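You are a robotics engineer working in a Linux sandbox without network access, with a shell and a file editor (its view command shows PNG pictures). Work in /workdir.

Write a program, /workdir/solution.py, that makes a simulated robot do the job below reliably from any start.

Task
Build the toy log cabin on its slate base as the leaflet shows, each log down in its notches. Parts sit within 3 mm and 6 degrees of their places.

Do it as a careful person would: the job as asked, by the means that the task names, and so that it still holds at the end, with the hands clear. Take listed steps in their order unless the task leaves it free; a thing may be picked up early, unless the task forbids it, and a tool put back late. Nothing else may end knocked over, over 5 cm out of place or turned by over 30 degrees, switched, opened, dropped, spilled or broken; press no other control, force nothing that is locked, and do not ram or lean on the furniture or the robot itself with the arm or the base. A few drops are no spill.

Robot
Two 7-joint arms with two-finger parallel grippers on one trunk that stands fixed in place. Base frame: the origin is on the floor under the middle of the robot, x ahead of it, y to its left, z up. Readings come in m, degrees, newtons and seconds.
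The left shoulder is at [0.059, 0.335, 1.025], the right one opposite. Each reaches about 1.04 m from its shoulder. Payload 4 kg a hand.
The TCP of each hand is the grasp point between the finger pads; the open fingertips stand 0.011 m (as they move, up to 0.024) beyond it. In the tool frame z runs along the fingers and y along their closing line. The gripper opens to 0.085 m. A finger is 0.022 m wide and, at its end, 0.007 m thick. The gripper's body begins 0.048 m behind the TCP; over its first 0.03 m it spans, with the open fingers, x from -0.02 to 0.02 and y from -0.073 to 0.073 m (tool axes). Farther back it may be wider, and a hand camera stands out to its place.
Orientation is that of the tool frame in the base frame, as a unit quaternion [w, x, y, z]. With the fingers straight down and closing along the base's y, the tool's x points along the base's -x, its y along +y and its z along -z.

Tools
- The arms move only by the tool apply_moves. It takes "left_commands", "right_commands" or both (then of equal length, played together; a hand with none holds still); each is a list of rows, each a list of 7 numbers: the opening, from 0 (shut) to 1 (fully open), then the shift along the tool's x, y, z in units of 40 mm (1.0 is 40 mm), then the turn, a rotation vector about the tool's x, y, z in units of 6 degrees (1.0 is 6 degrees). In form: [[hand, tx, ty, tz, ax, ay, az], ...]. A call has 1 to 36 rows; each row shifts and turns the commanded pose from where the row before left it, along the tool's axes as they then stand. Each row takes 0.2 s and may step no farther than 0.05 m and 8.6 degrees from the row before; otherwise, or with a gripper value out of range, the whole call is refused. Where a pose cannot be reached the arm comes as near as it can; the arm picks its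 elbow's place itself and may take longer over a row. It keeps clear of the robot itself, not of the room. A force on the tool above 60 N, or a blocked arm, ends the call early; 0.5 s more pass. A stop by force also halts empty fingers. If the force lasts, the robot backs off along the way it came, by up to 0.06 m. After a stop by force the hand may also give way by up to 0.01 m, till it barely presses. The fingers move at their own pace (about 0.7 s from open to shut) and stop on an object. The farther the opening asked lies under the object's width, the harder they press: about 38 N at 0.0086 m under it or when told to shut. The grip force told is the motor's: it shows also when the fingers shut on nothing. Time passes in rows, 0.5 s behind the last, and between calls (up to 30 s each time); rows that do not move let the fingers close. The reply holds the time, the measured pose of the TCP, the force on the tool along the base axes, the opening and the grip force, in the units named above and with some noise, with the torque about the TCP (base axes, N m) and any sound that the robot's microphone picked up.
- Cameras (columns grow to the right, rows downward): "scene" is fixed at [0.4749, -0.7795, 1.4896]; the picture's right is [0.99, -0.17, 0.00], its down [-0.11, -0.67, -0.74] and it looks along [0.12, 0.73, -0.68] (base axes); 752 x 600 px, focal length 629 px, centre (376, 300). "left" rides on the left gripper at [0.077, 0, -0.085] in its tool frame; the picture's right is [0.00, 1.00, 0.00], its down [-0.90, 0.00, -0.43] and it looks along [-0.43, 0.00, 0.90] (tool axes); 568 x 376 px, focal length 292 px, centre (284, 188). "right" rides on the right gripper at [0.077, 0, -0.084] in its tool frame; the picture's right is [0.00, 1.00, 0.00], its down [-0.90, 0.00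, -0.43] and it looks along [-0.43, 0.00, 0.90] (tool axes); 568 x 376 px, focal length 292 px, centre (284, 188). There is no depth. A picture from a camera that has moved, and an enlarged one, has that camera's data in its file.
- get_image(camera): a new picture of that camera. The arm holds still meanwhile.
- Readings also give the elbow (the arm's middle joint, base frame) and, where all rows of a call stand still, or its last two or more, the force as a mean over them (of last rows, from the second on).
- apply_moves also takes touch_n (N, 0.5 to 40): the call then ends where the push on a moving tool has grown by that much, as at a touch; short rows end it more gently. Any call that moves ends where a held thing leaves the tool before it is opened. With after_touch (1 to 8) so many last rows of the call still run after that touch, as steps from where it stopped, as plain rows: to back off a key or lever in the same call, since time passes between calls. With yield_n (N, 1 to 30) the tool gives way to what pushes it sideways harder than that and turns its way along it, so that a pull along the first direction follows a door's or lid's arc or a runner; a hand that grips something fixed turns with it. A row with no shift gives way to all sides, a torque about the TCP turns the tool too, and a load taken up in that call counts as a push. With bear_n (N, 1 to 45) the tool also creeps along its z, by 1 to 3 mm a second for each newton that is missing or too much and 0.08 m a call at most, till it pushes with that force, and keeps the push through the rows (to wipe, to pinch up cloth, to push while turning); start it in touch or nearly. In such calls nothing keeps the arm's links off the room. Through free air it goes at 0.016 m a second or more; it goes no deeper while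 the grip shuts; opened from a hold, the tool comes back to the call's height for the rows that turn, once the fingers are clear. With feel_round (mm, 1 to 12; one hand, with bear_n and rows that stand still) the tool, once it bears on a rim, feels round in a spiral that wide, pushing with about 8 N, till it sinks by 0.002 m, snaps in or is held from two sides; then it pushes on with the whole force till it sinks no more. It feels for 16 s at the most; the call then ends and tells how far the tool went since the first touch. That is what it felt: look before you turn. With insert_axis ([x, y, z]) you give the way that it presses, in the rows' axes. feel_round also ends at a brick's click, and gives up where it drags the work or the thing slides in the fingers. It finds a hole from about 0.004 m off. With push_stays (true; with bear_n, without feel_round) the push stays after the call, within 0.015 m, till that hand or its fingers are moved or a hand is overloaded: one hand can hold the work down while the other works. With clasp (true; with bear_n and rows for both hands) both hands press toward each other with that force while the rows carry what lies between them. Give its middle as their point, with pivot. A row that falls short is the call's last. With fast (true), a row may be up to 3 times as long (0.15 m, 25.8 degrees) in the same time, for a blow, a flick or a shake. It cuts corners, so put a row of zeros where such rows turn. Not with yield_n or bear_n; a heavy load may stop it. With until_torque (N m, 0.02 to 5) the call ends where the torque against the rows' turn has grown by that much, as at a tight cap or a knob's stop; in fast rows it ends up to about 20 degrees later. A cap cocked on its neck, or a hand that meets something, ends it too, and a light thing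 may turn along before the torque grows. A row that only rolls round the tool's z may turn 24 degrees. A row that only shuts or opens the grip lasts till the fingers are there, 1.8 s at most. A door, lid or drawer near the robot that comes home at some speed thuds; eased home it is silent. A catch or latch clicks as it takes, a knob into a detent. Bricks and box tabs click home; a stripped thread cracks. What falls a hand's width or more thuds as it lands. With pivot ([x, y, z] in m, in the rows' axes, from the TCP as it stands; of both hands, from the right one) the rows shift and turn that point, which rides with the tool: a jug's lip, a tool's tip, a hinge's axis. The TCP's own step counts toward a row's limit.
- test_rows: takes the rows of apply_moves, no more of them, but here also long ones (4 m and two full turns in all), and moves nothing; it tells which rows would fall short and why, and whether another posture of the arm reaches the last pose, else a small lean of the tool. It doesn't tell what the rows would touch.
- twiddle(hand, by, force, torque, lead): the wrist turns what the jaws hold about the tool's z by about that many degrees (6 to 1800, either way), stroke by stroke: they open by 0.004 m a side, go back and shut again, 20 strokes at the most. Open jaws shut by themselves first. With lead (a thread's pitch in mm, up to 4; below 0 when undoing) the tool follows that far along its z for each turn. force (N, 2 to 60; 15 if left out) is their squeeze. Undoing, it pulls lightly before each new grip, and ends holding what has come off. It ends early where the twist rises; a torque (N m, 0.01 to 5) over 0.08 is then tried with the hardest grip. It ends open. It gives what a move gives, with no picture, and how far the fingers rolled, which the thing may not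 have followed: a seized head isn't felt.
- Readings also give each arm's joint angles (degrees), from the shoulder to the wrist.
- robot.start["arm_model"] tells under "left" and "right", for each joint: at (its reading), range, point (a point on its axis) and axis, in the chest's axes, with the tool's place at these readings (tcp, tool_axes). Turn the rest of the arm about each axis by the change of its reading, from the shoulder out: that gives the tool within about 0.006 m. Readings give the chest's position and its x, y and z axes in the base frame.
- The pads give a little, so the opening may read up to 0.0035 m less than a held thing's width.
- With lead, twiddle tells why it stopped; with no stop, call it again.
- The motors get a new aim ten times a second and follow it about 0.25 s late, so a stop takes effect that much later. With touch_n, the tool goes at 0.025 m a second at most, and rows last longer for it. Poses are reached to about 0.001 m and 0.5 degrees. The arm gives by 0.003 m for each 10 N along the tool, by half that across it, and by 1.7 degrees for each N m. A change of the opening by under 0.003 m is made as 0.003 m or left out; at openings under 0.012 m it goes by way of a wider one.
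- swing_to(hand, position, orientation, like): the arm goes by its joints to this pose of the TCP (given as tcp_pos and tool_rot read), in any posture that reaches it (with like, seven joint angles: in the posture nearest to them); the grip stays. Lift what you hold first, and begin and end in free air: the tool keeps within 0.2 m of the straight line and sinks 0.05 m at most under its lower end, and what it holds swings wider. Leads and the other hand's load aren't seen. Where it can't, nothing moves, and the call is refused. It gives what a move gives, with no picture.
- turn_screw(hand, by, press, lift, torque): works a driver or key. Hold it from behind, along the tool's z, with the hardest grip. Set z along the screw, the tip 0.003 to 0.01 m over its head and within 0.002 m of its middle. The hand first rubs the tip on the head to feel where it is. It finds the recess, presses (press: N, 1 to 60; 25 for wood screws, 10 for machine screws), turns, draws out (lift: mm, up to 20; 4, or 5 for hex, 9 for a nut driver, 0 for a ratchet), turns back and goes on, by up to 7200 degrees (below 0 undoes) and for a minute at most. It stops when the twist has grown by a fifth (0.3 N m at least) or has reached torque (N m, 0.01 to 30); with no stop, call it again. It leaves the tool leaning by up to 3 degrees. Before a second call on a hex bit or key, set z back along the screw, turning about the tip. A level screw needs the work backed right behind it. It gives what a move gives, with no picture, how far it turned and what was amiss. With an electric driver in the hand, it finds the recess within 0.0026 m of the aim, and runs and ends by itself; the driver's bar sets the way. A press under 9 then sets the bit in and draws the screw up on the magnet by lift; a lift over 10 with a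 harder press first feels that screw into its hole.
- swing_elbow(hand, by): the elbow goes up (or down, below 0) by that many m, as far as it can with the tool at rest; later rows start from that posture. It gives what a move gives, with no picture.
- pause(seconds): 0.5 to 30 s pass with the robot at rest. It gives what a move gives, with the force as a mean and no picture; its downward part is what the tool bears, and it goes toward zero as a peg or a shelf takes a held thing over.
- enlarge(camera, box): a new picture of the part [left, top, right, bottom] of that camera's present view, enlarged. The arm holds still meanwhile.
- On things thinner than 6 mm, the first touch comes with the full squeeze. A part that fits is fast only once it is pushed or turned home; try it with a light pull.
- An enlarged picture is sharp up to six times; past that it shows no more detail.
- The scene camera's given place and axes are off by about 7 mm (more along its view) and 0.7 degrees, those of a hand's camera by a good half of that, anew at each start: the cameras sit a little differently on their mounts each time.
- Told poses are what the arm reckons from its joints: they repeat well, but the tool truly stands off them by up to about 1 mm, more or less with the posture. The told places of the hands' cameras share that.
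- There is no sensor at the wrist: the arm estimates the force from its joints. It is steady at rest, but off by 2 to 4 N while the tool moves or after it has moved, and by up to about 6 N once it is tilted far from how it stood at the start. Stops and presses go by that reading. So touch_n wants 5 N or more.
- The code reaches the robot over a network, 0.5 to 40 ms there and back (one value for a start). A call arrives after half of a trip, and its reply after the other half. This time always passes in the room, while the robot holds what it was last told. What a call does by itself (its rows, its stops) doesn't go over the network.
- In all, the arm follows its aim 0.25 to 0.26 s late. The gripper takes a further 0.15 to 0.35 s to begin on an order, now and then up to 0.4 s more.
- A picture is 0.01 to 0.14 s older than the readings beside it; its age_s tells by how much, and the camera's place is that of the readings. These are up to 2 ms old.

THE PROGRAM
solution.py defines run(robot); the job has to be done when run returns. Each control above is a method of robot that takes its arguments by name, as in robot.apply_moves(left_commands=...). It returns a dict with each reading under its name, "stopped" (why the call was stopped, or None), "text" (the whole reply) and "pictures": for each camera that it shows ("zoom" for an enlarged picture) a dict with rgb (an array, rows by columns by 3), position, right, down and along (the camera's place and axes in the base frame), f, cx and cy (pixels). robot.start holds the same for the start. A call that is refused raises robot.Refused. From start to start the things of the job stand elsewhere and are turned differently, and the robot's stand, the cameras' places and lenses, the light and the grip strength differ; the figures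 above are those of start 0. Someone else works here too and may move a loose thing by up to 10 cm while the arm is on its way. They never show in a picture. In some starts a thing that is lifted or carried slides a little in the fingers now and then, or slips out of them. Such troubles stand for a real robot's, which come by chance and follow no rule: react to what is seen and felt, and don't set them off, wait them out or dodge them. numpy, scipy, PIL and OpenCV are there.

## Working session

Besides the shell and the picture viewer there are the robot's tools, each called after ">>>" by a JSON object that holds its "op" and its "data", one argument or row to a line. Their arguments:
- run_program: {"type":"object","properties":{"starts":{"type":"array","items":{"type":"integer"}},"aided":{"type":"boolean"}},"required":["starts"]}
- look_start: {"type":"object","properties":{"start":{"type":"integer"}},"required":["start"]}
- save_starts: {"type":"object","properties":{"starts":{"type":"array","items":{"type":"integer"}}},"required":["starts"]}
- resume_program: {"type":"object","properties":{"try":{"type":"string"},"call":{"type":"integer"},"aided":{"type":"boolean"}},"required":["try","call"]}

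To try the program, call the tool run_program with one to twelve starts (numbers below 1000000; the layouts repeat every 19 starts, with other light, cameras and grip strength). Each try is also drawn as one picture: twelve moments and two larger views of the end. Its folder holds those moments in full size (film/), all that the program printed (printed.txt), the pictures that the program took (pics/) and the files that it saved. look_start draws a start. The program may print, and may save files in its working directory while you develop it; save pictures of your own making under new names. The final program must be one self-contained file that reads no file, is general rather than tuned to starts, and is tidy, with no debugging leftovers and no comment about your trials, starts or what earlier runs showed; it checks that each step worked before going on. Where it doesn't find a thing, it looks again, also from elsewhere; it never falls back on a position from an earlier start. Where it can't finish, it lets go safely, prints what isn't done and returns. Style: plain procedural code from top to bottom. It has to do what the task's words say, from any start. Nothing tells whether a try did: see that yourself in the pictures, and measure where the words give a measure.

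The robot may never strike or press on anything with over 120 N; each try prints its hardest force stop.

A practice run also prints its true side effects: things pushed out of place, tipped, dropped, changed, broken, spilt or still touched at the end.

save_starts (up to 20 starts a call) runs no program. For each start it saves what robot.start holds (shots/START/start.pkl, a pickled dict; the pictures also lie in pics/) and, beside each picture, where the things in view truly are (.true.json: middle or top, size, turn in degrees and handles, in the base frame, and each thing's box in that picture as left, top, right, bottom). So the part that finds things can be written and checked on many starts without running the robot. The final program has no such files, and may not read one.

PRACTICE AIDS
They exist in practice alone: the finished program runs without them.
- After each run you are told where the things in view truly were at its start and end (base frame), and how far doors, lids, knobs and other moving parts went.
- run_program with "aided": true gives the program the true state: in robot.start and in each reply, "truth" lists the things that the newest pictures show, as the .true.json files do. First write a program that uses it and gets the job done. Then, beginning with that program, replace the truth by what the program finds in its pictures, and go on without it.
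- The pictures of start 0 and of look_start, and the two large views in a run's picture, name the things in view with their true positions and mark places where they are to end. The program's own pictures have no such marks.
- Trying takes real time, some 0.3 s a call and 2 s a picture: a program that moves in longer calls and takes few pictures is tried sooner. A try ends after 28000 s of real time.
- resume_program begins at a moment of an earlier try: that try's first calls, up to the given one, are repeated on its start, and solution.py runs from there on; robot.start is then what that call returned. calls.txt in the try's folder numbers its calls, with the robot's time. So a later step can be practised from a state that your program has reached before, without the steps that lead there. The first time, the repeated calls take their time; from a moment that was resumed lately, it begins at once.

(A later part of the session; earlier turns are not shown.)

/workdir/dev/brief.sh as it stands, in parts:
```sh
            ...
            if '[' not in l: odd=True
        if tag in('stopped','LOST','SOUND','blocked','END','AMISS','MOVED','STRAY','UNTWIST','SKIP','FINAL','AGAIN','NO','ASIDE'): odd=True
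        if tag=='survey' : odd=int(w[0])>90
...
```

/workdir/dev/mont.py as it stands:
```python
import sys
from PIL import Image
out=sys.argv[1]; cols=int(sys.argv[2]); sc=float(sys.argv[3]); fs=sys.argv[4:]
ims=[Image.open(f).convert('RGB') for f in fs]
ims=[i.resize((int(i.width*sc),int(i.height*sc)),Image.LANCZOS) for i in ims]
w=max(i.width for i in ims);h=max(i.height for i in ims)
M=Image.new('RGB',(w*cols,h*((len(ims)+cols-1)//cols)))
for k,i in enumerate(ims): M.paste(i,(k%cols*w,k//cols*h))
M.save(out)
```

>>> {"op": "run_program", "data": {
  "starts": [0,1,3,6,8,11,13,14],
  "aided": true
}}

```text
start 0: the program ran to its end; ended at 1436 s after 663 calls; force stops 0; side effects: cabin roof on the floor; picture: runs/022_start0/film.png
truly, at the start (base frame, m): slate base middle [0.71, 0.047, 0.754], turned -100.0 degrees; long log middle [0.753, 0.459, 0.752], turned 21.0 degrees; stub log middle [0.558, 0.169, 0.752], turned -99.0 degrees; stub log middle [0.553, 0.07, 0.752], turned -111.0 degrees; short log middle [0.552, 0.309, 0.752], turned -94.0 degrees; short log middle [0.611, 0.337, 0.752], turned -85.0 degrees; long log middle [0.745, 0.377, 0.752], turned -1.0 degrees; stub log middle [0.56, -0.013, 0.752], turned -95.0 degrees; stub log middle [0.537, -0.129, 0.752], turned -80.0 degrees; short log middle [0.543, -0.257, 0.752], turned -100.0 degrees; short log middle [0.612, -0.251, 0.752], turned -91.0 degrees; long log middle [0.77, 0.277, 0.752], turned 4.0 degrees; long log middle [0.765, 0.224, 0.752], turned -1.0 degrees; gable middle [0.741, -0.161, 0.768], turned 5.0 degrees; gable middle [0.789, -0.211, 0.768], turned -1.0 degrees; chimney middle [0.601, -0.396, 0.811], turned -11.0 degrees
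truly, at the end (base frame, m): slate base middle [0.71, 0.047, 0.754], turned -100.0 degrees; long log middle [0.669, 0.07, 0.816], turned 80.0 degrees; stub log middle [0.657, 0.006, 0.768], turned -100.0 degrees; short log middle [0.724, 0.126, 0.804], turned -10.0 degrees; short log middle [0.724, 0.126, 0.78], turned -10.0 degrees; long log middle [0.757, 0.054, 0.816], turned -100.0 degrees; stub log middle [0.68, 0.134, 0.792], turned -100.0 degrees; stub log middle [0.657, 0.007, 0.792], turned -100.0 degrees; short log middle [0.701, -0.002, 0.804], turned 170.0 degrees; short log middle [0.701, -0.001, 0.78], turned -10.0 degrees; long log middle [0.757, 0.054, 0.792], turned -100.0 degrees; long log middle [0.757, 0.054, 0.768], turned -100.0 degrees; gable middle [0.724, 0.126, 0.844], turned -10.0 degrees; gable middle [0.701, -0.001, 0.844], turned -10.0 degrees; chimney middle [0.695, -0.039, 0.827], turned -100.0 degrees; roof panel middle [0.258, 0.043, 0.045], turned 20.0 degrees
Not built in: front roof

start 1: the program ran to its end; ended at 677 s after 363 calls; force stops 0; side effects: none; picture: runs/022_start1/film.png
truly, at the start (base frame, m): slate base middle [0.718, 0.01, 0.754], turned -99.0 degrees; long log middle [0.775, 0.437, 0.752], turned -19.0 degrees; stub log middle [0.554, 0.183, 0.752], turned -94.0 degrees; stub log middle [0.561, 0.077, 0.752], turned -110.0 degrees; short log middle [0.541, 0.363, 0.752], turned -95.0 degrees; short log middle [0.607, 0.339, 0.752], turned -87.0 degrees; long log middle [0.838, 0.351, 0.752], turned -1.0 degrees; stub log middle [0.54, -0.02, 0.752], turned -86.0 degrees; stub log middle [0.529, -0.151, 0.752], turned -97.0 degrees; short log middle [0.536, -0.307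, 0.752], turned -89.0 degrees; short log middle [0.599, -0.246, 0.752], turned -90.0 degrees; long log middle [0.75, 0.298, 0.752], turned -5.0 degrees; long log middle [0.754, 0.246, 0.752], turned 0.0 degrees; gable middle [0.737, -0.171, 0.768], turned -5.0 degrees; gable middle [0.727, -0.232, 0.768], turned 0.0 degrees; chimney middle [0.612, -0.394, 0.811], turned -17.0 degrees
truly, at the end (base frame, m): slate base middle [0.718, 0.01, 0.754], turned -99.0 degrees; long log middle [0.765, 0.018, 0.816], turned -99.0 degrees; stub log middle [0.686, 0.096, 0.792], turned -99.0 degrees; stub log middle [0.686, 0.095, 0.768], turned -99.0 degrees; short log middle [0.73, 0.089, 0.804], turned -9.0 degrees; short log middle [0.731, 0.089, 0.78], turned -8.0 degrees; long log middle [0.676, 0.032, 0.816], turned -99.0 degrees; short log middle [0.71, -0.039, 0.804], turned -9.0 degrees; short log middle [0.711, -0.039, 0.78], turned -9.0 degrees; long log middle [0.765, 0.018, 0.792], turned -99.0 degrees; long log middle [0.765, 0.018, 0.768], turned -99.0 degrees; gable middle [0.731, 0.089, 0.844], turned -9.0 degrees; gable middle [0.711, -0.039, 0.844], turned -9.0 degrees; chimney middle [0.706, -0.077, 0.827], turned -99.0 degrees; roof panel middle [0.682, 0.031, 0.861], turned -99.0 degrees; roof panel middle [0.76, 0.018, 0.861], turned -99.0 degrees
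The cabin is built, and all parts were seen in their places.

start 3: the program ran to its end; ended at 716 s after 367 calls; force stops 0; side effects: none; picture: runs/022_start3/film.png
truly, at the start (base frame, m): slate base middle [0.704, 0.043, 0.754], turned -84.0 degrees; long log middle [0.746, 0.441, 0.752], turned 11.0 degrees; stub log middle [0.592, 0.239, 0.752], turned -109.0 degrees; stub log middle [0.548, 0.066, 0.752], turned -84.0 degrees; short log middle [0.522, 0.322, 0.752], turned -92.0 degrees; short log middle [0.595, 0.375, 0.752], turned -89.0 degrees; long log middle [0.827, 0.351, 0.752], turned -4.0 degrees; stub log middle [0.534, -0.018, 0.752], turned -96.0 degrees; stub log middle [0.552, -0.104, 0.752], turned -86.0 degrees; short log middle [0.555, -0.308, 0.752], turned -79.0 degrees; short log middle [0.626, -0.259, 0.752], turned -86.0 degrees; long log middle [0.783, 0.282, 0.752], turned -3.0 degrees; long log middle [0.743, 0.217, 0.752], turned 0.0 degrees; gable middle [0.8, -0.145, 0.768], turned -2.0 degrees; gable middle [0.814, -0.212, 0.768], turned -13.0 degrees; chimney middle [0.606, -0.454, 0.811], turned 31.0 degrees
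truly, at the end (base frame, m): slate base middle [0.704, 0.043, 0.754], turned -84.0 degrees; long log middle [0.658, 0.053, 0.816], turned -84.0 degrees; stub log middle [0.65, 0.118, 0.768], turned -84.0 degrees; stub log middle [0.651, 0.118, 0.792], turned -84.0 degrees; short log middle [0.695, 0.122, 0.78], turned -174.0 degrees; short log middle [0.695, 0.123, 0.804], turned -173.0 degrees; long log middle [0.748, 0.064, 0.816], turned -84.0 degrees; stub log middle [0.665, -0.011, 0.792], turned -84.0 degrees; stub log middle [0.665, -0.011, 0.768], turned -84.0 degrees; short log middle [0.709, -0.006, 0.804], turned 7.0 degrees; short log middle [0.71, -0.006, 0.78], turned -174.0 degrees; long log middle [0.747, 0.063, 0.792], turned -84.0 degrees; long log middle [0.747, 0.063, 0.768], turned -84.0 degrees; gable middle [0.695, 0.123, 0.844], turned 7.0 degrees; gable middle [0.737, -0.056, 0.82], turned -1.0 degrees; chimney middle [0.606, -0.454, 0.811], turned 31.0 degrees
Not built in: right gable, stone chimney, back roof, front roof

start 6: the program ran to its end; ended at 1691 s after 757 calls; force stops 0; side effects: none; picture: runs/022_start6/film.png
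truly, at the start (base frame, m): slate base middle [0.717, 0.035, 0.754], turned -101.0 degrees; long log middle [0.734, 0.455, 0.752], turned -4.0 degrees; stub log middle [0.559, 0.196, 0.752], turned -76.0 degrees; stub log middle [0.539, 0.069, 0.752], turned -86.0 degrees; short log middle [0.557, 0.338, 0.752], turned -87.0 degrees; short log middle [0.629, 0.311, 0.752], turned -84.0 degrees; long log middle [0.807, 0.339, 0.752], turned -2.0 degrees; stub log middle [0.551, -0.018, 0.752], turned -66.0 degrees; stub log middle [0.551, -0.118, 0.752], turned -82.0 degrees; short log middle [0.55, -0.258, 0.752], turned -79.0 degrees; short log middle [0.615, -0.265, 0.752], turned -91.0 degrees; long log middle [0.785, 0.281, 0.752], turned -2.0 degrees; long log middle [0.78, 0.227, 0.752], turned -3.0 degrees; gable middle [0.717, -0.154, 0.768], turned 3.0 degrees; gable middle [0.754, -0.202, 0.768], turned 1.0 degrees; chimney middle [0.576, -0.39, 0.811], turned 4.0 degrees
truly, at the end (base frame, m): slate base middle [0.717, 0.035, 0.754], turned -101.0 degrees; long log middle [0.583, -0.094, 0.752], turned -21.0 degrees; stub log middle [0.688, 0.129, 0.772], turned -104.0 degrees; stub log middle [0.748, 0.36, 0.752], turned -119.0 degrees; short log middle [0.779, 0.24, 0.752], turned -30.0 degrees; short log middle [0.78, 0.449, 0.752], turned -29.0 degrees; long log middle [0.629, 0.24, 0.752], turned -119.0 degrees; stub log middle [0.662, -0.005, 0.768], turned -101.0 degrees; stub log middle [0.663, -0.005, 0.792], turned -106.0 degrees; short log middle [0.707, -0.014, 0.78], turned -12.0 degrees; short log middle [0.615, 0.041, 0.784], turned -44.0 degrees; long log middle [0.598, 0.33, 0.752], turned -120.0 degrees; long log middle [0.763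, 0.041, 0.768], turned -102.0 degrees; gable middle [0.576, 0.006, 0.766], turned 124.0 degrees; gable middle [0.691, -0.151, 0.787], turned -31.0 degrees; chimney middle [0.576, -0.39, 0.811], turned 4.0 degrees
Not built in: lower left stub log, lower left short log, upper back long log, upper left stub log, upper left short log, upper right short log, top back long log, top front long log, left gable, right gable, stone chimney, back roof, front roof

start 8: the program ran to its end; ended at 783 s after 405 calls; force stops 0; side effects: none; picture: runs/022_start8/film.png
truly, at the start (base frame, m): slate base middle [0.721, 0.052, 0.754], turned -96.0 degrees; long log middle [0.75, 0.452, 0.752], turned -16.0 degrees; stub log middle [0.552, 0.182, 0.752], turned -100.0 degrees; stub log middle [0.563, 0.062, 0.752], turned -74.0 degrees; short log middle [0.548, 0.316, 0.752], turned -92.0 degrees; short log middle [0.609, 0.308, 0.752], turned -91.0 degrees; long log middle [0.844, 0.355, 0.752], turned -8.0 degrees; stub log middle [0.572, -0.032, 0.752], turned -97.0 degrees; stub log middle [0.542, -0.114, 0.752], turned -96.0 degrees; short log middle [0.564, -0.261, 0.752], turned -87.0 degrees; short log middle [0.615, -0.265, 0.752], turned -91.0 degrees; long log middle [0.78, 0.294, 0.752], turned -1.0 degrees; long log middle [0.743, 0.223, 0.752], turned 0.0 degrees; gable middle [0.763, -0.147, 0.768], turned 11.0 degrees; gable middle [0.728, -0.218, 0.768], turned 7.0 degrees; chimney middle [0.57, -0.424, 0.811], turned 18.0 degrees
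truly, at the end (base frame, m): slate base middle [0.721, 0.052, 0.754], turned -96.0 degrees; long log middle [0.678, 0.073, 0.816], turned -96.0 degrees; stub log middle [0.685, 0.136, 0.768], turned -96.0 degrees; short log middle [0.729, 0.131, 0.78], turned 174.0 degrees; short log middle [0.729, 0.132, 0.804], turned -6.0 degrees; long log middle [0.767, 0.062, 0.816], turned -97.0 degrees; long log middle [0.767, 0.063, 0.792], turned -96.0 degrees; long log middle [0.767, 0.062, 0.768], turned -96.0 degrees; gable middle [0.716, 0.004, 0.844], turned -7.0 degrees; gable middle [0.73, 0.132, 0.844], turned -6.0 degrees; chimney middle [0.712, -0.035, 0.827], turned -96.0 degrees; roof panel middle [0.683, 0.071, 0.861], turned -96.0 degrees; roof panel middle [0.762, 0.063, 0.861], turned -96.0 degrees
The cabin is built, and all parts were seen in their places.

start 11: the program ran to its end; ended at 853 s after 438 calls; force stops 0; side effects: none; picture: runs/022_start11/film.png
truly, at the start (base frame, m): slate base middle [0.748, 0.04, 0.754], turned -85.0 degrees; long log middle [0.756, 0.422, 0.752], turned -11.0 degrees; stub log middle [0.527, 0.185, 0.752], turned -88.0 degrees; stub log middle [0.532, 0.063, 0.752], turned -97.0 degrees; short log middle [0.551, 0.377, 0.752], turned -99.0 degrees; short log middle [0.612, 0.332, 0.752], turned -92.0 degrees; long log middle [0.754, 0.346, 0.752], turned -4.0 degrees; stub log middle [0.533, -0.026, 0.752], turned -95.0 degrees; stub log middle [0.53, -0.132, 0.752], turned -93.0 degrees; short log middle [0.551, -0.264, 0.752], turned -104.0 degrees; short log middle [0.616, -0.262, 0.752], turned -93.0 degrees; long log middle [0.757, 0.283, 0.752], turned -2.0 degrees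; long log middle [0.752, 0.227, 0.752], turned 6.0 degrees; gable middle [0.755, -0.158, 0.768], turned 5.0 degrees; gable middle [0.735, -0.235, 0.768], turned 0.0 degrees; chimney middle [0.585, -0.399, 0.811], turned 30.0 degrees
truly, at the end (base frame, m): slate base middle [0.748, 0.04, 0.754], turned -85.0 degrees; long log middle [0.702, 0.05, 0.816], turned -85.0 degrees; stub log middle [0.696, 0.115, 0.768], turned -85.0 degrees; short log middle [0.74, 0.119, 0.804], turned -174.0 degrees; short log middle [0.741, 0.119, 0.78], turned -175.0 degrees; long log middle [0.791, 0.059, 0.816], turned -84.0 degrees; stub log middle [0.708, -0.014, 0.768], turned -85.0 degrees; stub log middle [0.708, -0.014, 0.792], turned -85.0 degrees; short log middle [0.753, -0.01, 0.78], turned -175.0 degrees; short log middle [0.753, -0.01, 0.804], turned 6.0 degrees; long log middle [0.791, 0.059, 0.792], turned -85.0 degrees; long log middle [0.792, 0.058, 0.768], turned -85.0 degrees; gable middle [0.741, 0.119, 0.844], turned 6.0 degrees; gable middle [0.752, -0.01, 0.844], turned 6.0 degrees; chimney middle [0.756, -0.048, 0.827], turned -85.0 degrees; roof panel middle [0.786, 0.057, 0.861], turned -85.0 degrees
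The cabin is built, and all parts were seen in their places.

start 13: the program ran to its end; ended at 645 s after 328 calls; force stops 0; side effects: none; picture: runs/022_start13/film.png
truly, at the start (base frame, m): slate base middle [0.701, 0.048, 0.754], turned -94.0 degrees; long log middle [0.853, 0.428, 0.752], turned 4.0 degrees; stub log middle [0.54, 0.161, 0.752], turned -82.0 degrees; stub log middle [0.532, 0.072, 0.752], turned -95.0 degrees; short log middle [0.546, 0.326, 0.752], turned -101.0 degrees; short log middle [0.616, 0.358, 0.752], turned -94.0 degrees; long log middle [0.79, 0.34, 0.752], turned -2.0 degrees; stub log middle [0.567, -0.018, 0.752], turned -94.0 degrees; stub log middle [0.56, -0.167, 0.752], turned -90.0 degrees; short log middle [0.53, -0.31, 0.752], turned -88.0 degrees; short log middle [0.62, -0.253, 0.752], turned -85.0 degrees; long log middle [0.762, 0.279, 0.752], turned 4.0 degrees; long log middle [0.777, 0.22, 0.752], turned -2.0 degrees; gable middle [0.776, -0.151, 0.768], turned 3.0 degrees; gable middle [0.775, -0.229, 0.768], turned 6.0 degrees; chimney middle [0.603, -0.417, 0.811], turned -34.0 degrees
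truly, at the end (base frame, m): slate base middle [0.701, 0.048, 0.754], turned -94.0 degrees; long log middle [0.657, 0.066, 0.816], turned -94.0 degrees; stub log middle [0.662, 0.131, 0.768], turned -93.0 degrees; stub log middle [0.662, 0.131, 0.792], turned -93.0 degrees; short log middle [0.707, 0.128, 0.78], turned 177.0 degrees; short log middle [0.707, 0.128, 0.804], turned 177.0 degrees; long log middle [0.748, 0.06, 0.816], turned -93.0 degrees; stub log middle [0.653, 0.001, 0.768], turned -94.0 degrees; stub log middle [0.654, 0.001, 0.792], turned -93.0 degrees; short log middle [0.699, -0.002, 0.804], turned -3.0 degrees; short log middle [0.699, -0.002, 0.78], turned -4.0 degrees; long log middle [0.748, 0.061, 0.792], turned -94.0 degrees; long log middle [0.747, 0.06, 0.768], turned -94.0 degrees; gable middle [0.768, -0.168, 0.753], turned 0.0 degrees; gable middle [0.706, 0.128, 0.844], turned -4.0 degrees; chimney middle [0.603, -0.417, 0.811], turned -34.0 degrees
Not built in: right gable, stone chimney, back roof, front roof

start 14: the program ran to its end; ended at 755 s after 390 calls; force stops 0; side effects: none; picture: runs/022_start14/film.png
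truly, at the start (base frame, m): slate base middle [0.703, 0.057, 0.754], turned -89.0 degrees; long log middle [0.808, 0.428, 0.752], turned -17.0 degrees; stub log middle [0.538, 0.2, 0.752], turned -91.0 degrees; stub log middle [0.532, 0.103, 0.752], turned -98.0 degrees; short log middle [0.534, 0.365, 0.752], turned -85.0 degrees; short log middle [0.589, 0.32, 0.752], turned -88.0 degrees; long log middle [0.779, 0.35, 0.752], turned -4.0 degrees; stub log middle [0.557, 0.001, 0.752], turned -102.0 degrees; stub log middle [0.573, -0.085, 0.752], turned -98.0 degrees; short log middle [0.537, -0.259, 0.752], turned -81.0 degrees; short log middle [0.617, -0.287, 0.752], turned -72.0 degrees; long log middle [0.749, 0.286, 0.752], turned -9.0 degrees; long log middle [0.765, 0.224, 0.752], turned -1.0 degrees; gable middle [0.702, -0.131, 0.768], turned 17.0 degrees; gable middle [0.761, -0.204, 0.768], turned -5.0 degrees; chimney middle [0.532, -0.419, 0.811], turned 4.0 degrees
truly, at the end (base frame, m): slate base middle [0.703, 0.057, 0.754], turned -89.0 degrees; long log middle [0.658, 0.071, 0.816], turned -89.0 degrees; short log middle [0.703, 0.136, 0.804], turned 1.0 degrees; short log middle [0.703, 0.136, 0.78], turned 1.0 degrees; long log middle [0.748, 0.072, 0.816], turned -89.0 degrees; stub log middle [0.659, 0.006, 0.768], turned -89.0 degrees; stub log middle [0.66, 0.006, 0.792], turned -89.0 degrees; short log middle [0.704, 0.006, 0.804], turned 1.0 degrees; short log middle [0.705, 0.007, 0.78], turned 1.0 degrees; long log middle [0.749, 0.072, 0.792], turned -89.0 degrees; long log middle [0.749, 0.072, 0.768], turned -89.0 degrees; gable middle [0.704, 0.007, 0.844], turned 1.0 degrees; gable middle [0.703, 0.136, 0.844], turned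 1.0 degrees; chimney middle [0.705, -0.032, 0.827], turned -89.0 degrees; roof panel middle [0.664, 0.071, 0.861], turned -90.0 degrees; roof panel middle [0.743, 0.072, 0.861], turned -90.0 degrees
The cabin is built, and all parts were seen in their places.
```

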